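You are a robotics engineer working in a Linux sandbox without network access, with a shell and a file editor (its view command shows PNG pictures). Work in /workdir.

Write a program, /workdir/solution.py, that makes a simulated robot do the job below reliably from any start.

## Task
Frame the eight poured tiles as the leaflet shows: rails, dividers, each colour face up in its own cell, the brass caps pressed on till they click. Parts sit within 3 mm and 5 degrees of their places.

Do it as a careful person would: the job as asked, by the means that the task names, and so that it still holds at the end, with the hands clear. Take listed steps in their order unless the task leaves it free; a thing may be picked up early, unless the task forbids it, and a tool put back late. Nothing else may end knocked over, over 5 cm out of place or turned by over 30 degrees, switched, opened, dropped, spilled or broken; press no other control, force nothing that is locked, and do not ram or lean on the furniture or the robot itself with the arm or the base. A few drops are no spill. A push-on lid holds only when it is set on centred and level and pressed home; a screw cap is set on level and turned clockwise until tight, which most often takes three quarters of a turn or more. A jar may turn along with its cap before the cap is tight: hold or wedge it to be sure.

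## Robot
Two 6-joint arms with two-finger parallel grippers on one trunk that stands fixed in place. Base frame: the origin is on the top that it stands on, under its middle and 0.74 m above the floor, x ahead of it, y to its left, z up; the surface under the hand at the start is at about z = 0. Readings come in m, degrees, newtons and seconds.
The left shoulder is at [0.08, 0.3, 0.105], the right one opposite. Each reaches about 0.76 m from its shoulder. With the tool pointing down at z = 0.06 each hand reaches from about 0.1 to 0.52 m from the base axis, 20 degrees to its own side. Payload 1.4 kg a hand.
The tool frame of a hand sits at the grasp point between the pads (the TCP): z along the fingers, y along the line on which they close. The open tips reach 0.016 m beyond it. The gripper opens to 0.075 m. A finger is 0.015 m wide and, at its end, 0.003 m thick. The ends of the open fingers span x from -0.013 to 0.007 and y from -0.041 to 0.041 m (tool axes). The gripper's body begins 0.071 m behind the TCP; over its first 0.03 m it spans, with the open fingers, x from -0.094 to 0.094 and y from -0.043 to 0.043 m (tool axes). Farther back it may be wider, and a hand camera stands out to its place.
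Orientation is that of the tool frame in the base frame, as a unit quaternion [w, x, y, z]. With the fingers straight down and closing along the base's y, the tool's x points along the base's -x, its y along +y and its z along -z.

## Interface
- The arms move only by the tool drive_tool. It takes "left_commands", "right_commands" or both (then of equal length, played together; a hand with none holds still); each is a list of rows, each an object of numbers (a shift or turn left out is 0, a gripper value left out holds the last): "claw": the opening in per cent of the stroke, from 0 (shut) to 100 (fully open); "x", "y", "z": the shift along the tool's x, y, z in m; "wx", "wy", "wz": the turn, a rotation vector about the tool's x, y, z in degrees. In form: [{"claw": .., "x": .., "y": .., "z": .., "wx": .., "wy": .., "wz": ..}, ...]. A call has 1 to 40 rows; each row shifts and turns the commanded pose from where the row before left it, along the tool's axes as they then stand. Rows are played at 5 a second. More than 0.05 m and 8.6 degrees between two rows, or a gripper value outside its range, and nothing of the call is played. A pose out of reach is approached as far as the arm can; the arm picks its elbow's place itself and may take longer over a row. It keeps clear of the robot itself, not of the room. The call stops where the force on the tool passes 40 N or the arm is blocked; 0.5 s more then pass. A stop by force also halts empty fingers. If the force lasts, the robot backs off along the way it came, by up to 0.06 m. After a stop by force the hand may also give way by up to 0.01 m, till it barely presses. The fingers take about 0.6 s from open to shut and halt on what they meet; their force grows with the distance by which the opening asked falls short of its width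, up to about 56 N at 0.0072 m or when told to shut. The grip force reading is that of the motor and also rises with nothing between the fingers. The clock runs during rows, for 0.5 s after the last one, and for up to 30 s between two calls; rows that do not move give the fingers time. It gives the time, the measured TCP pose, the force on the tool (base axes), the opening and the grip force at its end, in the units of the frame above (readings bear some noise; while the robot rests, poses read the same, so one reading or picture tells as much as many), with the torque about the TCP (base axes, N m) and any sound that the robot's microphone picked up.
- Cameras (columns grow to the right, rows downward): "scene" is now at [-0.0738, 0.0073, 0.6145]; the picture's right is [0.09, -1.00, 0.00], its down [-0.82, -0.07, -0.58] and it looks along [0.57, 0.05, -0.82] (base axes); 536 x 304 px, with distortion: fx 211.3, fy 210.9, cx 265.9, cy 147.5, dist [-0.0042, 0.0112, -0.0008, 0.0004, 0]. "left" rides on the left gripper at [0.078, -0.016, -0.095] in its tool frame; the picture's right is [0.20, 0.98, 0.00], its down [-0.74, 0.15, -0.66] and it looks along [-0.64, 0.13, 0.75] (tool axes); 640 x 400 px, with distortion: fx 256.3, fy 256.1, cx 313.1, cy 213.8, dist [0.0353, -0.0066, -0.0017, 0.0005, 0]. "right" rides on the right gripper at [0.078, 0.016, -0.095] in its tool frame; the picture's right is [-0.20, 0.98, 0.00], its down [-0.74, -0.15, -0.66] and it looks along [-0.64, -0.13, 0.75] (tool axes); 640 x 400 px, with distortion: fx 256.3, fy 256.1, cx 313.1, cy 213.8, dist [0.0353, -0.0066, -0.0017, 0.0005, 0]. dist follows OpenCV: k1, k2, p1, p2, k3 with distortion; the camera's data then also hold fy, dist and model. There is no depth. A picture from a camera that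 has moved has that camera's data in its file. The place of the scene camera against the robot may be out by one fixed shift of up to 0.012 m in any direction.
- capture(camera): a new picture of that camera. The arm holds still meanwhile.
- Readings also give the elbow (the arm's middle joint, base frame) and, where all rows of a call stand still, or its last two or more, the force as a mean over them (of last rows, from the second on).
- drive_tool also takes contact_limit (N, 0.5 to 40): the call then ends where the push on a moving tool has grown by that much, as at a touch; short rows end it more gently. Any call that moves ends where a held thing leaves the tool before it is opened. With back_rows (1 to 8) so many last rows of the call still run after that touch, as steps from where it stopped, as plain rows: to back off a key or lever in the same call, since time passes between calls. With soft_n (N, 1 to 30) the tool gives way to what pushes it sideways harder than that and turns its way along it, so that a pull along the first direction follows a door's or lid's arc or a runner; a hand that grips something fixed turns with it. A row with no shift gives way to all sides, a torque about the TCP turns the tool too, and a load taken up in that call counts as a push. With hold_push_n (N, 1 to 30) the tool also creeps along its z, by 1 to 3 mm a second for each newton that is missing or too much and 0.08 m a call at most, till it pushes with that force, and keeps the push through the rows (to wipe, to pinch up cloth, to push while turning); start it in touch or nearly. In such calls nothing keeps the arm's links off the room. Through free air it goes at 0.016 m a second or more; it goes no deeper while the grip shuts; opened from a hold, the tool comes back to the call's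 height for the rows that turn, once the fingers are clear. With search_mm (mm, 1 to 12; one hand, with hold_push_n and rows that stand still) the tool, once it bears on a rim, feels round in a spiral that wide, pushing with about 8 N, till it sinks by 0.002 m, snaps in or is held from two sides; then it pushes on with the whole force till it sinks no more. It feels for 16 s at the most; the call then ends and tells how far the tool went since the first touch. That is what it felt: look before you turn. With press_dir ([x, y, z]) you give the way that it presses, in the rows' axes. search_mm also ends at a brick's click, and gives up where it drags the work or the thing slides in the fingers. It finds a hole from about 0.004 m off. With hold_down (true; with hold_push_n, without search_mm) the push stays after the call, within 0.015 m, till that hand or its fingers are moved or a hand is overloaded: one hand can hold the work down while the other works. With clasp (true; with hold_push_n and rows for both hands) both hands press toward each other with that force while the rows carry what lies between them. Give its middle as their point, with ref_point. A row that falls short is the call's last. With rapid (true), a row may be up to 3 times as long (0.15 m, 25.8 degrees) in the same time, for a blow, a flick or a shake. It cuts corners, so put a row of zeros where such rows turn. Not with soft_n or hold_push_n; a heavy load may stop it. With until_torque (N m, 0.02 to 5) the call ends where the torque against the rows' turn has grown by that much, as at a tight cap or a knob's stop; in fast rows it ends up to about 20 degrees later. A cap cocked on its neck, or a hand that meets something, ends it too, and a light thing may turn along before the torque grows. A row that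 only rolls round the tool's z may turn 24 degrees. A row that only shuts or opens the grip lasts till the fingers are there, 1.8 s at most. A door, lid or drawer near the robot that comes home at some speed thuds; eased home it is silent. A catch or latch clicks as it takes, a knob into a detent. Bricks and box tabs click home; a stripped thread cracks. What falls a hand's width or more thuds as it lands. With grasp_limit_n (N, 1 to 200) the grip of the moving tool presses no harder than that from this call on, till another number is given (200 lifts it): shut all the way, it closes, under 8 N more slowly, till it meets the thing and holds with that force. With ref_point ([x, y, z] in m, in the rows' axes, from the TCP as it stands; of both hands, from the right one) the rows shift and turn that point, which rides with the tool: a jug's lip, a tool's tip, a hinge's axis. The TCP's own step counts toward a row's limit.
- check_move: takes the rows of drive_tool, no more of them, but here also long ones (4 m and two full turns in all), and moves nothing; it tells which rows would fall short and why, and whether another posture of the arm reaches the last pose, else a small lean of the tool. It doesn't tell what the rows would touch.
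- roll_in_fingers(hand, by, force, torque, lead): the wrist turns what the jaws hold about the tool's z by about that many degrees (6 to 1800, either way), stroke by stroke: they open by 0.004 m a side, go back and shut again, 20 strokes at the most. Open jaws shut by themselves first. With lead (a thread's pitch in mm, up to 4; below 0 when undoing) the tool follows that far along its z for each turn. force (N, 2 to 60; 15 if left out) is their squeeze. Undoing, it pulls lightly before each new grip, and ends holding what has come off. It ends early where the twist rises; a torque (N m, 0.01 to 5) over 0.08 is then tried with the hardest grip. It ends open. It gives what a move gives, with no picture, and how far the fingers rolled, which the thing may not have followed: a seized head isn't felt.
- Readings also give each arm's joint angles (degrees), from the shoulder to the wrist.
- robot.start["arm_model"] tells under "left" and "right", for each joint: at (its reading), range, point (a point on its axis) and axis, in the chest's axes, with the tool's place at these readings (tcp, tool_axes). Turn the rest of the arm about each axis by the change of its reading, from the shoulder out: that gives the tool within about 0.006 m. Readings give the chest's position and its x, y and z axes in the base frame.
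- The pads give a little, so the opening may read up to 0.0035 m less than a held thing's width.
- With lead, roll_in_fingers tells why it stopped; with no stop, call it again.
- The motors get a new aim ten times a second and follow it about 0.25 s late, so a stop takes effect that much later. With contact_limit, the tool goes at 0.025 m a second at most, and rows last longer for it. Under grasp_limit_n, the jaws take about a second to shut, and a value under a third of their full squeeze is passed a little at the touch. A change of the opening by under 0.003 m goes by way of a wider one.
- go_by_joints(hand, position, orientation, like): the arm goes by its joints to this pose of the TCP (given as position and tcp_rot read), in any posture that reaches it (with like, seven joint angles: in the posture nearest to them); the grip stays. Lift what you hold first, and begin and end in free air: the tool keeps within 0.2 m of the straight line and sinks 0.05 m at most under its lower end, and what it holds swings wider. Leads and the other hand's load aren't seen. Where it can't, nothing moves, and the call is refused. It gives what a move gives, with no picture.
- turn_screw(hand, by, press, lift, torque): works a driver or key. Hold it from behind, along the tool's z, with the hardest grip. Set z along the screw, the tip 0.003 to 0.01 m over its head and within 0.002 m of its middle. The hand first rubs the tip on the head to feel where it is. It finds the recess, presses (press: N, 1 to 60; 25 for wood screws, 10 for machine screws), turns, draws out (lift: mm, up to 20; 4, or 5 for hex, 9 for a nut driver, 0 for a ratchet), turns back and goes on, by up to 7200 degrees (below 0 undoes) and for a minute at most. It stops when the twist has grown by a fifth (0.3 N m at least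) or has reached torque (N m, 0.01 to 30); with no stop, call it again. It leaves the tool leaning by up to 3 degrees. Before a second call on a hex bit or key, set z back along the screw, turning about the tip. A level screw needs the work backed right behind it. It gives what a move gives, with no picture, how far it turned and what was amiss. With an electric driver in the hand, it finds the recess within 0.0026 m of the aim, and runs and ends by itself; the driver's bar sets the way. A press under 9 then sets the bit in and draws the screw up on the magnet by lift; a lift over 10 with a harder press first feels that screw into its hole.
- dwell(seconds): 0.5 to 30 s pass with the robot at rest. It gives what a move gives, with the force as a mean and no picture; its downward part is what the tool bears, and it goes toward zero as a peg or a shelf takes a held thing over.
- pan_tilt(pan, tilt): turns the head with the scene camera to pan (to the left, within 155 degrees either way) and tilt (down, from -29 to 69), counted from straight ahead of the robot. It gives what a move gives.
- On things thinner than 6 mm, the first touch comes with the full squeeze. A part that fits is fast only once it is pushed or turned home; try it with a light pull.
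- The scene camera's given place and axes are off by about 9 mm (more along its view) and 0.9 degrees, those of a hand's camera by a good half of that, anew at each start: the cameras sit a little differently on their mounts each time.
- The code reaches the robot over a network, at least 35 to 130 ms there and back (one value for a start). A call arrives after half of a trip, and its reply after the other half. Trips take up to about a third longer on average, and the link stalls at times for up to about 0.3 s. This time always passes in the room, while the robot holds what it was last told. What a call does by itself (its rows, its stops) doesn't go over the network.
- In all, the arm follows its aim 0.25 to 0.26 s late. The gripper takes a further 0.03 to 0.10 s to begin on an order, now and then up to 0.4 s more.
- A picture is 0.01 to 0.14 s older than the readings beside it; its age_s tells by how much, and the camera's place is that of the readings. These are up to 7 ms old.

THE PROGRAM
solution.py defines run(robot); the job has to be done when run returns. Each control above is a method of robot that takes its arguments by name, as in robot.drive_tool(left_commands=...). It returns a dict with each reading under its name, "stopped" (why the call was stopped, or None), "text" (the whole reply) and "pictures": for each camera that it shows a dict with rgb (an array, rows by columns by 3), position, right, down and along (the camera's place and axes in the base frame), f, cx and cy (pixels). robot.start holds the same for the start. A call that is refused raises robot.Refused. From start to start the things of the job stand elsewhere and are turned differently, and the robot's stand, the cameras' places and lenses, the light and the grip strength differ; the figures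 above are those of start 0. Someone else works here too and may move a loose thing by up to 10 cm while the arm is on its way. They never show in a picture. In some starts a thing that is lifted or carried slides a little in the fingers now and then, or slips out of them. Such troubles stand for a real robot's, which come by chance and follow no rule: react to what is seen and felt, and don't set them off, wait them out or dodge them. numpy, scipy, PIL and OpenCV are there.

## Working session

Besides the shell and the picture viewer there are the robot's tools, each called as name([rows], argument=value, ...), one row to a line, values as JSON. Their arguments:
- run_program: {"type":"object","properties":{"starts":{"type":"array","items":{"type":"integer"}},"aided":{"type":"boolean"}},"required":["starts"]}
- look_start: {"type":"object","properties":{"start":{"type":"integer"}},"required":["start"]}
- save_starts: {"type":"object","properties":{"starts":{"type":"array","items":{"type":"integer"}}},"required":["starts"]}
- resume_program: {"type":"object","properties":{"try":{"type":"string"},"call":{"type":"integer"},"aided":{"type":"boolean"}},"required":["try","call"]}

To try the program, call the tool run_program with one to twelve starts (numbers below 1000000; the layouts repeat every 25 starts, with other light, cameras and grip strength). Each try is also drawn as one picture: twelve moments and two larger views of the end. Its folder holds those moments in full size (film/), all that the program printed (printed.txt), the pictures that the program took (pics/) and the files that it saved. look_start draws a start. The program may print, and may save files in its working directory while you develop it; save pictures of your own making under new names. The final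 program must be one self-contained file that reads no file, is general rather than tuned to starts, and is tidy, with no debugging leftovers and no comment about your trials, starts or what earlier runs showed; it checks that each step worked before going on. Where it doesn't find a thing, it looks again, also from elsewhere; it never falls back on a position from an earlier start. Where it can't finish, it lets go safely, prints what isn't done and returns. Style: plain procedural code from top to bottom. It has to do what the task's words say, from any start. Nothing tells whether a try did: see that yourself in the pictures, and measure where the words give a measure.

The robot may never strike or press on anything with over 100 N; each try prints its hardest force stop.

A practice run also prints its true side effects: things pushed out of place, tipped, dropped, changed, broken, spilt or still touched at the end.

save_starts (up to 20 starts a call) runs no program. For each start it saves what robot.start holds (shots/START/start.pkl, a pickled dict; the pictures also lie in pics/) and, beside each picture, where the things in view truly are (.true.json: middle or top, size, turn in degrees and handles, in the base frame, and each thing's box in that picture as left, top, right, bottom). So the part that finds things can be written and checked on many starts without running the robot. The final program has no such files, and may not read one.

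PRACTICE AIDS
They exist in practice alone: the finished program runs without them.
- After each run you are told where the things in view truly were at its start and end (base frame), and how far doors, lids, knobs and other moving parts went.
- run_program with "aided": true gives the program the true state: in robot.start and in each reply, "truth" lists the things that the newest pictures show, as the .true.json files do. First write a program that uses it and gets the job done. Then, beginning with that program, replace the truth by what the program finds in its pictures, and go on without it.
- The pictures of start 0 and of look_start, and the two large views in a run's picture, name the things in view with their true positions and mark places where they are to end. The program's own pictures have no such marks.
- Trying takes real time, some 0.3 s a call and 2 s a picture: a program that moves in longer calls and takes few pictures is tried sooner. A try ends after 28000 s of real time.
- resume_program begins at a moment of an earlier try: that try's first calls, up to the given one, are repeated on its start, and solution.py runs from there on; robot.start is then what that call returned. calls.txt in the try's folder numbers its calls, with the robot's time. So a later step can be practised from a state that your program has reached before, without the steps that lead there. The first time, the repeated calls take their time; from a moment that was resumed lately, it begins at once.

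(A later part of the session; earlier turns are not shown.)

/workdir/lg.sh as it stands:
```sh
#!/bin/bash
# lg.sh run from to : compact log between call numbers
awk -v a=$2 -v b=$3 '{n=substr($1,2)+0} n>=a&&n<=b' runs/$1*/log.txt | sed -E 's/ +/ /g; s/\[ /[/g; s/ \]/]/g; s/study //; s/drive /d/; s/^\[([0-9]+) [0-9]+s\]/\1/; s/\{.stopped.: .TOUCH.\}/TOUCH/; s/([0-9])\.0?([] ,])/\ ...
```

run_program(starts=[126,136,137,138,139,141,142,168,144,145,146,172], aided=true)

```text
start 126: the program ran to its end; ended at 1048 s after 478 calls; force stops 0; side effects: none; picture: runs/026_start126/film.png
truly, at the start (base frame, m): long frame rail middle [0.515, -0.053, 0.006], turned -90.0 degrees; short frame rail middle [0.272, -0.262, 0.006], turned -6.0 degrees; long frame rail middle [0.144, -0.134, 0.006], turned -95.0 degrees; short frame rail middle [0.309, -0.325, 0.006], turned 9.0 degrees; long divider middle [0.389, -0.417, 0.005], turned -3.0 degrees; short divider middle [0.437, -0.326, 0.005], turned -67.0 degrees; short divider middle [0.566, -0.508, 0.005], turned 55.0 degrees; short divider middle [0.578, -0.275, 0.005], turned 13.0 degrees; teal poured tile middle [0.275, 0.215, 0.01], turned 104.0 degrees; gold poured tile middle [0.593, 0.256, 0.01], turned 109.0 degrees; cream poured tile middle [0.404, 0.241, 0.01], turned 173.0 degrees; green poured tile middle [0.054, 0.163, 0.01], turned -64.0 degrees; blue poured tile middle [0.357, 0.161, 0.01], turned -34.0 degrees; purple poured tile middle [0.114, 0.083, 0.01], turned 90.0 degrees; pink poured tile middle [0.219, -0.042, 0.01], turned 94.0 degrees; red poured tile middle [0.347, 0.335, 0.01], turned -160.0 degrees
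truly, at the end (base frame, m): long frame rail middle [0.293, -0.075, 0.019], turned -90.0 degrees; short frame rail middle [0.363, -0.208, 0.019], turned 0.0 degrees; long frame rail middle [0.432, -0.076, 0.019], turned -90.0 degrees; short frame rail middle [0.363, 0.058, 0.019], turned 0.0 degrees; long divider middle [0.363, -0.074, 0.018], turned 91.0 degrees; short divider middle [0.363, -0.011, 0.018], turned 0.0 degrees; short divider middle [0.566, -0.508, 0.005], turned 55.0 degrees; short divider middle [0.364, -0.138, 0.018], turned 0.0 degrees; teal poured tile middle [0.275, 0.215, 0.01], turned 104.0 degrees; gold poured tile middle [0.593, 0.256, 0.01], turned 109.0 degrees; cream poured tile middle [0.404, 0.241, 0.01], turned 173.0 degrees; green poured tile middle [0.054, 0.163, 0.01], turned -64.0 degrees; blue poured tile middle [0.357, 0.161, 0.01], turned -34.0 degrees; purple poured tile middle [0.114, 0.083, 0.01], turned 90.0 degrees; pink poured tile middle [0.219, -0.042, 0.01], turned 94.0 degrees; red poured tile middle [0.347, 0.335, 0.01], turned -160.0 degrees
, line 26, in make_room
    raise Failed(f"there is no way to take the {thing['kind']}")
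<run_path>.Failed: there is no way to take the short divider

start 136: the program ran to its end; ended at 1459 s after 801 calls; force stops 0; side effects: none; picture: runs/026_start136/film.png
truly, at the start (base frame, m): long frame rail middle [0.511, -0.201, 0.006], turned -92.0 degrees; short frame rail middle [0.248, -0.35, 0.006], turned 178.0 degrees; long frame rail middle [0.228, -0.13, 0.006], turned -84.0 degrees; short frame rail middle [0.289, -0.422, 0.006], turned -157.0 degrees; long divider middle [0.31, -0.508, 0.005], turned -1.0 degrees; short divider middle [0.33, -0.547, 0.005], turned -177.0 degrees; short divider middle [0.464, -0.422, 0.005], turned -98.0 degrees; short divider middle [0.624, -0.358, 0.005], turned -11.0 degrees; teal poured tile middle [0.158, 0.002, 0.01], turned -102.0 degrees; gold poured tile middle [0.339, 0.259, 0.01], turned -15.0 degrees; cream poured tile middle [0.536, 0.154, 0.01], turned -164.0 degrees; green poured tile middle [0.092, 0.121, 0.01], turned -142.0 degrees; blue poured tile middle [0.437, 0.243, 0.01], turned -49.0 degrees; purple poured tile middle [0.454, 0.112, 0.01], turned -156.0 degrees; pink poured tile middle [0.214, 0.096, 0.01], turned 67.0 degrees; red poured tile middle [0.332, 0.118, 0.01], turned -117.0 degrees
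truly, at the end (base frame, m): long frame rail middle [0.293, -0.174, 0.019], turned -90.0 degrees; short frame rail middle [0.363, -0.308, 0.019], turned 180.0 degrees; long frame rail middle [0.432, -0.174, 0.019], turned -90.0 degrees; short frame rail middle [0.362, -0.041, 0.019], turned 180.0 degrees; long divider middle [0.362, -0.173, 0.018], turned 90.0 degrees; short divider middle [0.362, -0.238, 0.018], turned -180.0 degrees; short divider middle [0.362, -0.109, 0.018], turned 0.0 degrees; short divider middle [0.362, -0.174, 0.018], turned 0.0 degrees; teal poured tile middle [0.393, -0.078, 0.023], turned -180.0 degrees; gold poured tile middle [0.393, -0.142, 0.023], turned 0.0 degrees; cream poured tile middle [0.393, -0.205, 0.023], turned -90.0 degrees; green poured tile middle [0.394, -0.27, 0.023], turned -180.0 degrees; blue poured tile middle [0.33, -0.078, 0.023], turned 0.0 degrees; purple poured tile middle [0.33, -0.142, 0.023], turned 180.0 degrees; pink poured tile middle [0.329, -0.207, 0.023], turned 0.0 degrees; red poured tile middle [0.331, -0.271, 0.023], turned -90.0 degrees
ALL SET

start 137: the program ran to its end; ended at 1023 s after 295 calls; force stops 0; side effects: none; picture: runs/026_start137/film.png
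truly, at the start (base frame, m): long frame rail middle [0.512, 0.019, 0.006], turned -91.0 degrees; short frame rail middle [0.664, -0.242, 0.006], turned -76.0 degrees; long frame rail middle [0.241, 0.048, 0.006], turned -96.0 degrees; short frame rail middle [0.194, -0.203, 0.006], turned -77.0 degrees; long divider middle [0.389, -0.351, 0.005], turned 4.0 degrees; short divider middle [0.341, -0.248, 0.005], turned 68.0 degrees; short divider middle [0.467, -0.216, 0.005], turned -92.0 degrees; short divider middle [0.413, -0.228, 0.005], turned -93.0 degrees; teal poured tile middle [0.068, 0.098, 0.01], turned -7.0 degrees; gold poured tile middle [0.162, 0.296, 0.01], turned -140.0 degrees; cream poured tile middle [0.417, 0.379, 0.01], turned 115.0 degrees; green poured tile middle [0.284, 0.269, 0.01], turned -34.0 degrees; blue poured tile middle [0.154, -0.016, 0.01], turned -60.0 degrees; purple poured tile middle [0.519, 0.363, 0.01], turned -29.0 degrees; pink poured tile middle [0.246, 0.397, 0.01], turned 9.0 degrees; red poured tile middle [0.407, 0.247, 0.01], turned -139.0 degrees
truly, at the end (base frame, m): long frame rail middle [0.295, 0.025, 0.019], turned -90.0 degrees; short frame rail middle [0.664, -0.242, 0.006], turned -76.0 degrees; long frame rail middle [0.433, 0.025, 0.019], turned -90.0 degrees; short frame rail middle [0.363, 0.159, 0.019], turned 0.0 degrees; long divider middle [0.389, -0.351, 0.005], turned 4.0 degrees; short divider middle [0.341, -0.248, 0.005], turned 68.0 degrees; short divider middle [0.467, -0.216, 0.005], turned -92.0 degrees; short divider middle [0.413, -0.228, 0.005], turned -93.0 degrees; teal poured tile middle [0.068, 0.098, 0.01], turned -7.0 degrees; gold poured tile middle [0.162, 0.296,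 0.01], turned -140.0 degrees; cream poured tile middle [0.417, 0.379, 0.01], turned 115.0 degrees; green poured tile middle [0.284, 0.269, 0.01], turned -34.0 degrees; blue poured tile middle [0.154, -0.016, 0.01], turned -60.0 degrees; purple poured tile middle [0.519, 0.363, 0.01], turned -29.0 degrees; pink poured tile middle [0.246, 0.397, 0.01], turned 9.0 degrees; red poured tile middle [0.407, 0.247, 0.01], turned -139.0 degrees
py", line 26, in make_room
    raise Failed(f"there is no way to take the {thing['kind']}")
<run_path>.Failed: there is no way to take the short rail

start 138: the program ran to its end; ended at 1274 s after 596 calls; force stops 0; side effects: none; picture: runs/026_start138/film.png
truly, at the start (base frame, m): long frame rail middle [0.503, -0.179, 0.006], turned -89.0 degrees; short frame rail middle [0.274, -0.362, 0.006], turned 8.0 degrees; long frame rail middle [0.243, -0.143, 0.006], turned -85.0 degrees; short frame rail middle [0.283, -0.415, 0.006], turned 1.0 degrees; long divider middle [0.187, -0.483, 0.005], turned -16.0 degrees; short divider middle [0.426, -0.436, 0.005], turned -104.0 degrees; short divider middle [0.521, -0.493, 0.005], turned 159.0 degrees; short divider middle [0.63, -0.497, 0.005], turned -108.0 degrees; teal poured tile middle [0.116, 0.092, 0.01], turned 152.0 degrees; gold poured tile middle [0.226, 0.256, 0.01], turned 102.0 degrees; cream poured tile middle [0.459, 0.115, 0.01], turned 34.0 degrees; green poured tile middle [0.121, -0.04, 0.01], turned 77.0 degrees; blue poured tile middle [0.362, 0.23, 0.01], turned 102.0 degrees; purple poured tile middle [0.489, 0.214, 0.01], turned 120.0 degrees; pink poured tile middle [0.28, 0.092, 0.01], turned 81.0 degrees; red poured tile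 middle [0.358, 0.121, 0.01], turned 125.0 degrees
truly, at the end (base frame, m): long frame rail middle [0.294, -0.176, 0.019], turned -90.0 degrees; short frame rail middle [0.364, -0.309, 0.019], turned 0.0 degrees; long frame rail middle [0.433, -0.176, 0.019], turned -90.0 degrees; short frame rail middle [0.363, -0.042, 0.019], turned 0.0 degrees; long divider middle [0.362, -0.175, 0.018], turned 90.0 degrees; short divider middle [0.362, -0.24, 0.018], turned 0.0 degrees; short divider middle [0.362, -0.111, 0.018], turned -180.0 degrees; short divider middle [0.63, -0.497, 0.005], turned -108.0 degrees; teal poured tile middle [0.116, 0.092, 0.01], turned 152.0 degrees; gold poured tile middle [0.226, 0.256, 0.01], turned 102.0 degrees; cream poured tile middle [0.459, 0.115, 0.01], turned 34.0 degrees; green poured tile middle [0.121, -0.04, 0.01], turned 77.0 degrees; blue poured tile middle [0.362, 0.23, 0.01], turned 102.0 degrees; purple poured tile middle [0.489, 0.214, 0.01], turned 120.0 degrees; pink poured tile middle [0.28, 0.092, 0.01], turned 81.0 degrees; red poured tile middle [0.358, 0.121, 0.01], turned 125.0 degrees
work
    print(f"Trying again: {trouble}")
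    ~~~~~^^^^^^^^^^^^^^^^^^^^^^^^^^^^
  File "<string>", line 87, in print
RuntimeError: too many failures

start 139: the program ran to its end; ended at 909 s after 570 calls; force stops 0; side effects: none; picture: runs/026_start139/film.png
truly, at the start (base frame, m): long frame rail middle [0.514, -0.001, 0.006], turned -88.0 degrees; short frame rail middle [0.3, -0.279, 0.006], turned -9.0 degrees; long frame rail middle [0.235, -0.089, 0.006], turned -86.0 degrees; short frame rail middle [0.244, -0.339, 0.006], turned 1.0 degrees; long divider middle [0.351, -0.426, 0.005], turned 14.0 degrees; short divider middle [0.415, -0.312, 0.005], turned -90.0 degrees; short divider middle [0.527, -0.294, 0.005], turned -92.0 degrees; short divider middle [0.63, -0.353, 0.005], turned 150.0 degrees; teal poured tile middle [0.346, 0.268, 0.01], turned 174.0 degrees; gold poured tile middle [0.238, 0.119, 0.01], turned -33.0 degrees; cream poured tile middle [0.562, 0.294, 0.01], turned 37.0 degrees; green poured tile middle [0.327, 0.179, 0.01], turned -29.0 degrees; blue poured tile middle [0.413, 0.168, 0.01], turned -145.0 degrees; purple poured tile middle [0.389, 0.361, 0.01], turned 90.0 degrees; pink poured tile middle [0.128, -0.009, 0.01], turned 105.0 degrees; red poured tile middle [0.123, 0.15, 0.01], turned -124.0 degrees
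truly, at the end (base frame, m): long frame rail middle [0.293, -0.075, 0.019], turned -90.0 degrees; short frame rail middle [0.363, 0.058, 0.019], turned 0.0 degrees; long frame rail middle [0.432, -0.076, 0.019], turned -90.0 degrees; short frame rail middle [0.364, -0.208, 0.019], turned 0.0 degrees; long divider middle [0.363, -0.075, 0.018], turned 90.0 degrees; short divider middle [0.363, -0.01, 0.018], turned 0.0 degrees; short divider middle [0.363, -0.138, 0.018], turned 180.0 degrees; short divider middle [0.364, -0.074, 0.018], turned 180.0 degrees; teal poured tile middle [0.395, 0.022, 0.023], turned -90.0 degrees; gold poured tile middle [0.396, -0.043, 0.023], turned 90.0 degrees; cream poured tile middle [0.395, -0.106, 0.023], turned 90.0 degrees; green poured tile middle [0.395, -0.171, 0.023], turned -90.0 degrees; blue poured tile middle [0.331, 0.021, 0.023], turned -90.0 degrees; purple poured tile middle [0.329, -0.041, 0.023], turned 90.0 degrees; pink poured tile middle [0.33, -0.106, 0.023], turned -90.0 degrees; red poured tile middle [0.33, -0.172, 0.023], turned 90.0 degrees
ALL SET

start 141: the program ran to its end; ended at 1257 s after 739 calls; force stops 0; side effects: none; picture: runs/026_start141/film.png
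truly, at the start (base frame, m): long frame rail middle [0.45, 0.004, 0.006], turned -88.0 degrees; short frame rail middle [0.25, -0.149, 0.006], turned 2.0 degrees; long frame rail middle [0.116, -0.061, 0.006], turned 90.0 degrees; short frame rail middle [0.198, -0.235, 0.006], turned 2.0 degrees; long divider middle [0.31, -0.282, 0.005], turned 1.0 degrees; short divider middle [0.587, -0.314, 0.005], turned -165.0 degrees; short divider middle [0.536, -0.246, 0.005], turned 168.0 degrees; short divider middle [0.447, -0.312, 0.005], turned 178.0 degrees; teal poured tile middle [0.564, 0.374, 0.01], turned 132.0 degrees; cream poured tile middle [0.26, 0.402, 0.01], turned 124.0 degrees; green poured tile middle [0.121, 0.18, 0.01], turned -76.0 degrees; blue poured tile middle [0.391, 0.419, 0.01], turned 152.0 degrees; purple poured tile middle [0.421, 0.284, 0.01], turned 62.0 degrees; pink poured tile middle [0.216, 0.25, 0.01], turned 68.0 degrees; red poured tile middle [0.305, 0.25, 0.01], turned -125.0 degrees; corner cap middle [0.166, -0.026, 0.007], turned 102.0 degrees
truly, at the end (base frame, m): long frame rail middle [0.382, 0.024, 0.019], turned -90.0 degrees; short frame rail middle [0.313, 0.158, 0.019], turned 0.0 degrees; long frame rail middle [0.244, 0.025, 0.019], turned 90.0 degrees; short frame rail middle [0.313, -0.109, 0.019], turned 0.0 degrees; long divider middle [0.312, 0.025, 0.018], turned 90.0 degrees; short divider middle [0.312, 0.026, 0.018], turned 178.0 degrees; short divider middle [0.312, -0.038, 0.018], turned 179.0 degrees; short divider middle [0.313, 0.09, 0.018], turned 179.0 degrees; teal poured tile middle [0.344, 0.121, 0.023], turned 90.0 degrees; gold poured tile middle [0.344, 0.057, 0.023], turned -179.0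 degrees; cream poured tile middle [0.345, -0.007, 0.023], turned 179.0 degrees; green poured tile middle [0.342, -0.073, 0.023], turned -90.0 degrees; blue poured tile middle [0.281, 0.121, 0.023], turned 89.0 degrees; purple poured tile middle [0.28, 0.059, 0.023], turned 89.0 degrees; pink poured tile middle [0.281, -0.007, 0.023], turned 179.0 degrees; red poured tile middle [0.28, -0.073, 0.023], turned -90.0 degrees
ALL SET

start 142: the program ran to its end; ended at 1219 s after 686 calls; force stops 0; side effects: none; picture: runs/026_start142/film.png
truly, at the start (base frame, m): long frame rail middle [0.514, 0.007, 0.006], turned -89.0 degrees; short frame rail middle [0.282, -0.195, 0.006], turned 8.0 degrees; long frame rail middle [0.224, 0.005, 0.006], turned -96.0 degrees; short frame rail middle [0.129, -0.142, 0.006], turned 82.0 degrees; long divider middle [0.347, -0.326, 0.005], turned 6.0 degrees; short divider middle [0.644, -0.208, 0.005], turned 53.0 degrees; short divider middle [0.458, -0.212, 0.005], turned -94.0 degrees; short divider middle [0.57, -0.238, 0.005], turned 94.0 degrees; teal poured tile middle [0.334, 0.316, 0.01], turned 104.0 degrees; gold poured tile middle [0.38, 0.213, 0.01], turned -92.0 degrees; cream poured tile middle [0.157, 0.217, 0.01], turned 144.0 degrees; green poured tile middle [0.523, 0.379, 0.01], turned -13.0 degrees; blue poured tile middle [0.35, 0.403, 0.01], turned 40.0 degrees; purple poured tile middle [0.26, 0.238, 0.01], turned 176.0 degrees; red poured tile middle [0.423, 0.287, 0.01], turned -68.0 degrees; corner cap middle [0.522, -0.327, 0.007], turned 132.0 degrees
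truly, at the end (base frame, m): long frame rail middle [0.294, 0.025, 0.019], turned -90.0 degrees; short frame rail middle [0.364, -0.109, 0.019], turned 0.0 degrees; long frame rail middle [0.433, 0.025, 0.019], turned -90.0 degrees; short frame rail middle [0.364, 0.158, 0.019], turned -180.0 degrees; long divider middle [0.363, 0.025, 0.018], turned 90.0 degrees; short divider middle [0.363, -0.038, 0.018], turned 0.0 degrees; short divider middle [0.363, 0.09, 0.018], turned 179.0 degrees; short divider middle [0.362, 0.025, 0.018], turned 2.0 degrees; teal poured tile middle [0.395, 0.12, 0.023], turned 89.0 degrees; gold poured tile middle [0.396, 0.058, 0.023], turned 0.0 degrees; cream poured tile middle [0.394, -0.005, 0.023], turned 1.0 degrees; green poured tile middle [0.393, -0.07, 0.023], turned -90.0 degrees; blue poured tile middle [0.33, 0.122, 0.023], turned 1.0 degrees; purple poured tile middle [0.331, 0.056, 0.023], turned -90.0 degrees; pink poured tile middle [0.33, -0.007, 0.023], turned -90.0 degrees; red poured tile middle [0.33, -0.071, 0.023], turned -89.0 degrees
ALL SET

start 168: the program ran to its end; ended at 2249 s after 1001 calls; force stops 0; side effects: none; picture: runs/026_start168/film.png
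truly, at the start (base frame, m): long frame rail middle [0.513, 0.324, 0.006], turned -89.0 degrees; short frame rail middle [0.298, 0.125, 0.006], turned 0.0 degrees; long frame rail middle [0.196, 0.382, 0.006], turned -102.0 degrees; short frame rail middle [0.301, 0.084, 0.006], turned -180.0 degrees; long divider middle [0.248, -0.044, 0.005], turned -178.0 degrees; short divider middle [0.438, 0.058, 0.005], turned -54.0 degrees; short divider middle [0.569, -0.122, 0.005], turned 46.0 degrees; short divider middle [0.598, 0.092, 0.005], turned 42.0 degrees; teal poured tile middle [0.41, 0.751, 0.01], turned -140.0 degrees; gold poured tile middle [0.294, 0.549, 0.01], turned -124.0 degrees; cream poured tile middle [0.524, 0.651, 0.01], turned -122.0 degrees; green poured tile middle [0.258, 0.704, 0.01], turned -91.0 degrees; blue poured tile middle [0.397, 0.661, 0.01], turned 12.0 degrees; purple poured tile middle [0.494, 0.54, 0.01], turned -91.0 degrees; pink poured tile middle [0.387, 0.555, 0.01], turned 121.0 degrees; red poured tile middle [0.093, 0.594, 0.01], turned 174.0 degrees
truly, at the end (base frame, m): long frame rail middle [0.433, 0.324, 0.019], turned 90.0 degrees; short frame rail middle [0.364, 0.191, 0.019], turned 0.0 degrees; long frame rail middle [0.293, 0.324, 0.019], turned -90.0 degrees; short frame rail middle [0.363, 0.458, 0.019], turned -180.0 degrees; long divider middle [0.362, 0.323, 0.018], turned 90.0 degrees; short divider middle [0.569, -0.122, 0.005], turned 46.0 degrees; short divider middle [0.362, 0.259, 0.018], turned -180.0 degrees; teal poured tile middle [0.41, 0.751, 0.01], turned -140.0 degrees; gold poured tile middle [0.294, 0.549, 0.01], turned -124.0 degrees; cream poured tile middle [0.524, 0.651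, 0.01], turned -122.0 degrees; green poured tile middle [0.258, 0.704, 0.01], turned -91.0 degrees; blue poured tile middle [0.397, 0.661, 0.01], turned 12.0 degrees; purple poured tile middle [0.494, 0.54, 0.01], turned -91.0 degrees; pink poured tile middle [0.387, 0.555, 0.01], turned 121.0 degrees; red poured tile middle [0.093, 0.594, 0.01], turned 174.0 degrees; corner cap middle [0.294, 0.191, 0.032], turned -68.0 degrees
work
    print(f"Trying again: {trouble}")
    ~~~~~^^^^^^^^^^^^^^^^^^^^^^^^^^^^
  File "<string>", line 87, in print
RuntimeError: too many failures

start 144: the program ran to its end; ended at 1009 s after 673 calls; force stops 0; side effects: none; picture: runs/026_start144/film.png
truly, at the start (base frame, m): long frame rail middle [0.51, 0.325, 0.006], turned -90.0 degrees; short frame rail middle [0.161, 0.154, 0.006], turned 0.0 degrees; long frame rail middle [0.236, 0.34, 0.006], turned -85.0 degrees; short frame rail middle [0.317, 0.066, 0.006], turned -32.0 degrees; long divider middle [0.223, -0.043, 0.005], turned 3.0 degrees; short divider middle [0.415, 0.088, 0.005], turned -90.0 degrees; short divider middle [0.477, 0.048, 0.005], turned -87.0 degrees; short divider middle [0.531, 0.089, 0.005], turned 82.0 degrees; teal poured tile middle [0.299, 0.543, 0.01], turned 145.0 degrees; gold poured tile middle [0.326, 0.636, 0.01], turned 173.0 degrees; cream poured tile middle [0.461, 0.697, 0.01], turned -177.0 degrees; blue poured tile middle [0.18, 0.618, 0.01], turned -127.0 degrees; purple poured tile middle [0.428, 0.525, 0.01], turned 86.0 degrees; pink poured tile middle [0.458, 0.617, 0.01], turned -169.0 degrees; red poured tile middle [0.246, 0.727, 0.01], turned 94.0 degrees; corner cap middle [0.588, 0.084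, 0.007], turned 145.0 degrees
truly, at the end (base frame, m): long frame rail middle [0.293, 0.325, 0.019], turned -90.0 degrees; short frame rail middle [0.364, 0.458, 0.019], turned 0.0 degrees; long frame rail middle [0.432, 0.325, 0.019], turned 90.0 degrees; short frame rail middle [0.363, 0.192, 0.019], turned 0.0 degrees; long divider middle [0.364, 0.324, 0.018], turned 91.0 degrees; short divider middle [0.363, 0.388, 0.018], turned 1.0 degrees; short divider middle [0.364, 0.261, 0.018], turned 1.0 degrees; short divider middle [0.363, 0.324, 0.018], turned -180.0 degrees; teal poured tile middle [0.396, 0.421, 0.023], turned 90.0 degrees; gold poured tile middle [0.395, 0.357, 0.023], turned 180.0 degrees; cream poured tile middle [0.396, 0.293, 0.023], turned -180.0 degrees; green poured tile middle [0.396, 0.228, 0.023], turned -90.0 degrees; blue poured tile middle [0.33, 0.42, 0.023], turned 0.0 degrees; purple poured tile middle [0.331, 0.356, 0.023], turned 90.0 degrees; pink poured tile middle [0.33, 0.293, 0.023], turned -180.0 degrees; red poured tile middle [0.334, 0.228, 0.023], turned -179.0 degrees
ALL SET

start 145: the program ran to its end; ended at 1148 s after 365 calls; force stops 0; side effects: none; picture: runs/026_start145/film.png
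truly, at the start (base frame, m): long frame rail middle [0.51, 0.025, 0.006], turned -90.0 degrees; short frame rail middle [0.15, -0.044, 0.006], turned 94.0 degrees; long frame rail middle [0.23, 0.025, 0.006], turned -84.0 degrees; short frame rail middle [0.18, -0.197, 0.006], turned 153.0 degrees; long divider middle [0.343, -0.285, 0.005], turned 0.0 degrees; short divider middle [0.359, -0.209, 0.005], turned -77.0 degrees; short divider middle [0.459, -0.202, 0.005], turned 74.0 degrees; short divider middle [0.501, -0.331, 0.005], turned -161.0 degrees; teal poured tile middle [0.411, 0.31, 0.01], turned 10.0 degrees; gold poured tile middle [0.295, 0.305, 0.01], turned 163.0 degrees; cream poured tile middle [0.501, 0.218, 0.01], turned -103.0 degrees; green poured tile middle [0.194, 0.281, 0.01], turned -32.0 degrees; blue poured tile middle [0.257, 0.395, 0.01], turned 52.0 degrees; purple poured tile middle [0.529, 0.355, 0.01], turned 163.0 degrees; pink poured tile middle [0.408, 0.409, 0.01], turned 99.0 degrees; red poured tile middle [0.363, 0.223, 0.01], turned -148.0 degrees
truly, at the end (base frame, m): long frame rail middle [0.294, 0.026, 0.019], turned -90.0 degrees; short frame rail middle [0.364, 0.159, 0.019], turned 180.0 degrees; long frame rail middle [0.433, 0.026, 0.019], turned -90.0 degrees; short frame rail middle [0.362, -0.108, 0.019], turned -180.0 degrees; long divider middle [0.241, -0.181, 0.005], turned 96.0 degrees; short divider middle [0.359, -0.209, 0.005], turned -77.0 degrees; short divider middle [0.459, -0.202, 0.005], turned 74.0 degrees; short divider middle [0.501, -0.331, 0.005], turned -161.0 degrees; teal poured tile middle [0.411, 0.31, 0.01], turned 10.0 degrees; gold poured tile middle [0.295, 0.305, 0.01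], turned 163.0 degrees; cream poured tile middle [0.501, 0.218, 0.01], turned -103.0 degrees; green poured tile middle [0.194, 0.281, 0.01], turned -32.0 degrees; blue poured tile middle [0.257, 0.395, 0.01], turned 52.0 degrees; purple poured tile middle [0.529, 0.355, 0.01], turned 163.0 degrees; pink poured tile middle [0.408, 0.409, 0.01], turned 99.0 degrees; red poured tile middle [0.363, 0.223, 0.01], turned -148.0 degrees
work
    print(f"Trying again: {trouble}")
    ~~~~~^^^^^^^^^^^^^^^^^^^^^^^^^^^^
  File "<string>", line 87, in print
RuntimeError: too many failures

start 146: the program ran to its end; ended at 1377 s after 867 calls; force stops 0; side effects: none; picture: runs/026_start146/film.png
truly, at the start (base frame, m): long frame rail middle [0.512, -0.069, 0.006], turned -91.0 degrees; short frame rail middle [0.182, -0.15, 0.006], turned 85.0 degrees; long frame rail middle [0.24, -0.019, 0.006], turned -90.0 degrees; short frame rail middle [0.206, -0.375, 0.006], turned -122.0 degrees; long divider middle [0.454, -0.444, 0.005], turned -1.0 degrees; short divider middle [0.637, -0.36, 0.005], turned 96.0 degrees; short divider middle [0.522, -0.272, 0.005], turned -2.0 degrees; short divider middle [0.405, -0.343, 0.005], turned -89.0 degrees; teal poured tile middle [0.435, 0.337, 0.01], turned -170.0 degrees; gold poured tile middle [0.156, 0.018, 0.01], turned -36.0 degrees; cream poured tile middle [0.348, 0.212, 0.01], turned -138.0 degrees; green poured tile middle [0.275, 0.326, 0.01], turned -109.0 degrees; blue poured tile middle [0.449, 0.203, 0.01], turned -16.0 degrees; purple poured tile middle [0.24, 0.216, 0.01], turned -59.0 degrees; pink poured tile middle [0.068, 0.121, 0.01], turned 90.0 degrees; red poured tile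 middle [0.558, 0.272, 0.01], turned 102.0 degrees
truly, at the end (base frame, m): long frame rail middle [0.293, -0.074, 0.019], turned -90.0 degrees; short frame rail middle [0.362, -0.208, 0.019], turned 0.0 degrees; long frame rail middle [0.432, -0.075, 0.019], turned -90.0 degrees; short frame rail middle [0.363, 0.059, 0.019], turned 0.0 degrees; long divider middle [0.364, -0.075, 0.018], turned 90.0 degrees; short divider middle [0.364, -0.075, 0.018], turned -180.0 degrees; short divider middle [0.364, -0.139, 0.018], turned -1.0 degrees; short divider middle [0.363, -0.011, 0.018], turned 0.0 degrees; teal poured tile middle [0.395, 0.021, 0.023], turned -91.0 degrees; gold poured tile middle [0.395, -0.043, 0.023], turned 90.0 degrees; cream poured tile middle [0.396, -0.108, 0.023], turned -90.0 degrees; green poured tile middle [0.396, -0.171, 0.023], turned 0.0 degrees; blue poured tile middle [0.33, 0.02, 0.023], turned 0.0 degrees; purple poured tile middle [0.331, -0.044, 0.023], turned 0.0 degrees; pink poured tile middle [0.33, -0.107, 0.023], turned 90.0 degrees; red poured tile middle [0.33, -0.171, 0.023], turned 0.0 degrees
ALL SET

start 172: the program ran to its end; ended at 1439 s after 621 calls; force stops 0; side effects: none; picture: runs/026_start172/film.png
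truly, at the start (base frame, m): long frame rail middle [0.511, 0.013, 0.006], turned -88.0 degrees; short frame rail middle [0.409, -0.335, 0.006], turned -166.0 degrees; long frame rail middle [0.179, 0.014, 0.006], turned -100.0 degrees; short frame rail middle [0.3, -0.22, 0.006], turned 8.0 degrees; long divider middle [0.343, -0.285, 0.005], turned 0.0 degrees; short divider middle [0.426, -0.211, 0.005], turned -87.0 degrees; short divider middle [0.458, -0.212, 0.005], turned -90.0 degrees; short divider middle [0.526, -0.379, 0.005], turned -97.0 degrees; teal poured tile middle [0.388, 0.242, 0.01], turned 115.0 degrees; gold poured tile middle [0.276, 0.226, 0.01], turned -136.0 degrees; cream poured tile middle [0.485, 0.442, 0.01], turned 51.0 degrees; blue poured tile middle [0.302, 0.333, 0.01], turned 6.0 degrees; purple poured tile middle [0.501, 0.345, 0.01], turned 130.0 degrees; pink poured tile middle [0.487, 0.235, 0.01], turned -111.0 degrees; red poured tile middle [0.153, 0.226, 0.01], turned -135.0 degrees; corner cap middle [0.686, -0.201, 0.007], turned 103.0 degrees
truly, at the end (base frame, m): long frame rail middle [0.293, 0.025, 0.019], turned -90.0 degrees; short frame rail middle [0.364, -0.108, 0.019], turned -180.0 degrees; long frame rail middle [0.433, 0.026, 0.019], turned -90.0 degrees; short frame rail middle [0.363, 0.159, 0.019], turned 0.0 degrees; long divider middle [0.363, 0.025, 0.018], turned 90.0 degrees; short divider middle [0.363, -0.039, 0.018], turned 180.0 degrees; short divider middle [0.364, 0.089, 0.018], turned -180.0 degrees; short divider middle [0.526, -0.379, 0.005], turned -97.0 degrees; teal poured tile middle [0.388, 0.242, 0.01], turned 115.0 degrees; gold poured tile middle [0.276, 0.226, 0.01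], turned -136.0 degrees; cream poured tile middle [0.485, 0.442, 0.01], turned 51.0 degrees; green poured tile middle [0.266, 0.458, 0.01], turned 61.0 degrees; blue poured tile middle [0.302, 0.333, 0.01], turned 6.0 degrees; purple poured tile middle [0.501, 0.345, 0.01], turned 130.0 degrees; pink poured tile middle [0.487, 0.235, 0.01], turned -111.0 degrees; red poured tile middle [0.153, 0.226, 0.01], turned -135.0 degrees
work
    print(f"Trying again: {trouble}")
    ~~~~~^^^^^^^^^^^^^^^^^^^^^^^^^^^^
  File "<string>", line 87, in print
RuntimeError: too many failures
```

```bash
cd /workdir; for r in 126 137 138 ; do echo "#### $r"; ./lg.sh 026_start$r 0 9999 200 | grep -E "PRINT|real|SITS False|UNMATCHED|ADJUST|MAKEROOM|FINAL|EXAMINED|SEARCH|PUT|plan .*R |NONE|PEER" | head -60; done
```

```text
#### 126
310 r UNMATCHED 0.06 cam 0 held 40:0.95:0.94 slid [-0.5 -0 0.3] 
326 plan short divider [570 -485] NONE 
326 PEER [569.95 -484.72 5]
328 plan short divider [570 -485] NONE 
328 PEER [569.95 -484.74 5]
330 plan short divider [570 -485] NONE 
330 PEER [569.93 -484.73 5]
332 r UNMATCHED 0.31 cam 0 
332 plan short divider [570 -485] NONE 
332 PEER [569.93 -484.73 5]
334 MAKEROOM short divider
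334 plan short divider [570 -485] NONE 
334 plan short divider [570 -485] NONE 
334 plan short divider [570 -485] NONE 
334 PRINT Trying again: there is no way to take the short divider
334 SEARCH short divider [569.94 -484.72 5]
342 EXAMINED True short divider [556 -501 7] tilt 1 from [559 -501] [([0.566, -0.508, 0.005], 55, 0)]
342 plan short divider [556 -501] NONE 
342 PEER [555.98 -501.43 7.5]
344 plan short divider [556 -501] NONE 
344 PEER [555.98 -501.43 7.5]
346 plan short divider [557 -502] NONE 
346 PEER [556.89 -501.66 7.01]
348 plan short divider [557 -502] NONE 
348 PEER [556.97 -501.66 6.87]
350 MAKEROOM short divider
350 plan short divider [557 -502] NONE 
350 plan short divider [557 -502] NONE 
350 plan short divider [557 -502] NONE 
350 PRINT Trying again: there is no way to take the short divider
350 SEARCH short divider [557.02 -501.71 6.88]
358 EXAMINED False short divider [557 -502 7] tilt 1 from [557 -501] [([0.566, -0.508, 0.005], 55, 0)]
370 EXAMINED True short divider [552 -498 12] tilt 1 from [499 -543] [([0.566, -0.508, 0.005], 55, 0)]
370 plan short divider [552 -498] NONE 
370 PEER [552.29 -498.25 11.89]
372 plan short divider [553 -499] NONE 
372 PEER [552.82 -498.8 12.41]
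374 r UNMATCHED 0.49 cam 0 
374 plan short divider [553 -499] NONE 
374 PEER [552.82 -498.8 12.41]
376 plan short divider [553 -499] NONE 
376 PEER [552.59 -499.13 12.36]
378 MAKEROOM short divider
378 plan short divider [553 -499] NONE 
378 plan short divider [553 -499] NONE 
378 plan short divider [553 -499] NONE 
378 PRINT Trying again: there is no way to take the short divider
378 SEARCH short divider [552.55 -499.12 12.33]
386 EXAMINED True short divider [555 -501 8] tilt 1 from [559 -503] [([0.566, -0.508, 0.005], 55, 0)]
386 plan short divider [555 -501] NONE 
386 PEER [555.23 -501.46 7.98]
388 plan short divider [555 -501] NONE 
388 PEER [555.23 -501.46 7.98]
390 plan short divider [556 -501] NONE 
390 PEER [555.88 -501.02 7.52]
392 plan short divider [556 -501] NONE 
392 PEER [556.16 -500.85 7.56]
394 MAKEROOM short divider
394 plan short divider [556 -501] NONE 
394 plan short divider [556 -501] NONE 
#### 137
128 plan short rail [673 -241] NONE 
128 PEER [673.14 -241.47 6]
131 plan short rail [673 -242] NONE 
131 PEER [673.33 -241.77 6]
133 plan short rail [673 -242] NONE 
133 PEER [673.32 -241.84 6]
137 plan short rail [673 -242] NONE 
137 PEER [673.46 -241.84 5.99]
141 MAKEROOM short rail
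141 plan short rail [673 -242] NONE 
141 plan short rail [673 -242] NONE 
141 plan short rail [673 -242] NONE 
141 PRINT Trying again: there is no way to take the short rail
141 SEARCH short rail [673.43 -241.85 5.99]
149 EXAMINED True short rail [674 -242 6] tilt 1 from [670 -243] [([0.664, -0.242, 0.006], -76, 0)]
149 plan short rail [674 -242] NONE 
149 PEER [674.08 -242.45 5.77]
152 plan short rail [674 -242] NONE 
152 PEER [674.06 -242.07 5.76]
154 plan short rail [674 -242] NONE 
154 PEER [674.05 -242.01 5.71]
157 plan short rail [674 -242] NONE 
157 PEER [674.04 -242.25 5.64]
161 MAKEROOM short rail
161 plan short rail [674 -242] NONE 
161 plan short rail [674 -242] NONE 
161 plan short rail [674 -242] NONE 
161 PRINT Trying again: there is no way to take the short rail
161 SEARCH short rail [674.12 -242.3 5.59]
170 EXAMINED True short rail [674 -242 6] tilt 1 from [670 -243] [([0.664, -0.242, 0.006], -76, 0)]
170 plan short rail [674 -242] NONE 
170 PEER [673.89 -242.08 5.99]
174 plan short rail [674 -242] NONE 
174 PEER [674.19 -241.75 5.74]
177 plan short rail [674 -242] NONE 
177 PEER [674.01 -241.74 5.67]
180 plan short rail [674 -242] NONE 
180 PEER [674.06 -241.74 5.57]
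182 MAKEROOM short rail
182 plan short rail [674 -242] NONE 
182 plan short rail [674 -242] NONE 
182 plan short rail [674 -242] NONE 
182 PRINT Trying again: there is no way to take the short rail
182 SEARCH short rail [674.02 -241.74 5.62]
191 EXAMINED True short rail [674 -243 6] tilt 1 from [670 -243] [([0.664, -0.242, 0.006], -76, 0)]
191 plan short rail [674 -243] NONE 
191 PEER [674.03 -242.52 5.81]
193 plan short rail [674 -242] NONE 
193 PEER [673.85 -242.03 5.74]
195 plan short rail [674 -242] NONE 
195 PEER [673.73 -241.92 5.68]
199 plan short rail [674 -242] NONE 
199 PEER [673.73 -241.92 5.67]
203 MAKEROOM short rail
203 plan short rail [674 -242] NONE 
203 plan short rail [674 -242] NONE 
203 plan short rail [674 -242] NONE 
203 PRINT Trying again: there is no way to take the short rail
203 SEARCH short rail [673.62 -242.26 5.81]
211 EXAMINED True short rail [674 -243 7] tilt 1 from [670 -243] [([0.664, -0.242, 0.006], -76, 0)]
#### 138
29 SEARCH cap [0 0 0]
33 EXAMINED False cap [0 0 0] tilt 0 from [-37 -512] []
37 l UNMATCHED 0.00 cam 0 
39 EXAMINED False cap [0 0 0] tilt 0 from [0 0] []
48 EXAMINED False cap [0 0 0] tilt 0 from [545 -358] []
54 EXAMINED False cap [0 0 0] tilt 0 from [543 -542] []
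68 EXAMINED True cap [673 -354 6] tilt 2 from [639 -350] []
248 plan cap [673 -355] rR c9.7 p38 r18 [557 -403 7]
260 PUT cap 1 [557 -403 7]
290 SEARCH short divider [448.01 -442.25 4.98]
298 EXAMINED True short divider [452 -510 5] tilt 1 from [451 -508] [([0.428, -0.503, 0.005], -103, 0)]
402 PRINT Trying again: the long divider has shifted
403 PUT short divider 1 [240 -290 5]
409 ADJUST long divider 1.8
429 SEARCH short divider [239.49 -290.28 5]
437 EXAMINED True short divider [240 -290 4] tilt 0 from [239 -292] [([0.219, -0.281, 0.005], -74, 0)]
476 plan short divider [654 -500] NONE 
476 PEER [654.22 -500.06 4.97]
478 plan short divider [654 -500] NONE 
478 PEER [654.22 -500.08 4.97]
480 plan short divider [654 -500] NONE 
480 PEER [654.23 -500.09 4.97]
482 plan short divider [654 -500] NONE 
482 PEER [654.22 -500.08 4.97]
484 MAKEROOM short divider
484 plan short divider [654 -500] NONE 
484 plan short divider [654 -500] NONE 
484 plan short divider [654 -500] NONE 
484 PRINT Trying again: there is no way to take the short divider
484 SEARCH short divider [654.22 -500.09 4.97]
492 EXAMINED True short divider [654 -501 5] tilt 1 from [655 -498] [([0.63, -0.497, 0.005], -108, 0)]
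492 plan short divider [654 -501] NONE 
492 PEER [653.74 -500.97 5.34]
494 plan short divider [654 -500] NONE 
494 PEER [654.16 -499.71 5.46]
496 plan short divider [654 -500] NONE 
496 PEER [654.27 -500.35 5.34]
498 plan short divider [654 -500] NONE 
498 PEER [654.43 -500.13 5.21]
500 MAKEROOM short divider
500 plan short divider [654 -500] NONE 
500 plan short divider [654 -500] NONE 
500 plan short divider [654 -500] NONE 
500 PRINT Trying again: there is no way to take the short divider
500 SEARCH short divider [654.26 -500.3 5.28]
508 EXAMINED True short divider [654 -501 5] tilt 0 from [655 -498] [([0.63, -0.497, 0.005], -108, 0)]
508 plan short divider [654 -501] NONE 
508 PEER [654.28 -501.37 4.82]
510 plan short divider [655 -501] NONE 
510 PEER [654.59 -500.99 4.92]
512 plan short divider [654 -501] NONE 
512 PEER [654.5 -500.93 4.91]
514 plan short divider [654 -501] NONE 
514 PEER [654.3 -500.53 4.98]
516 MAKEROOM short divider
516 plan short divider [654 -501] NONE 
516 plan short divider [654 -501] NONE 
516 plan short divider [654 -501] NONE 
516 PRINT Trying again: there is no way to take the short divider
516 SEARCH short divider [654.31 -500.51 4.97]
```

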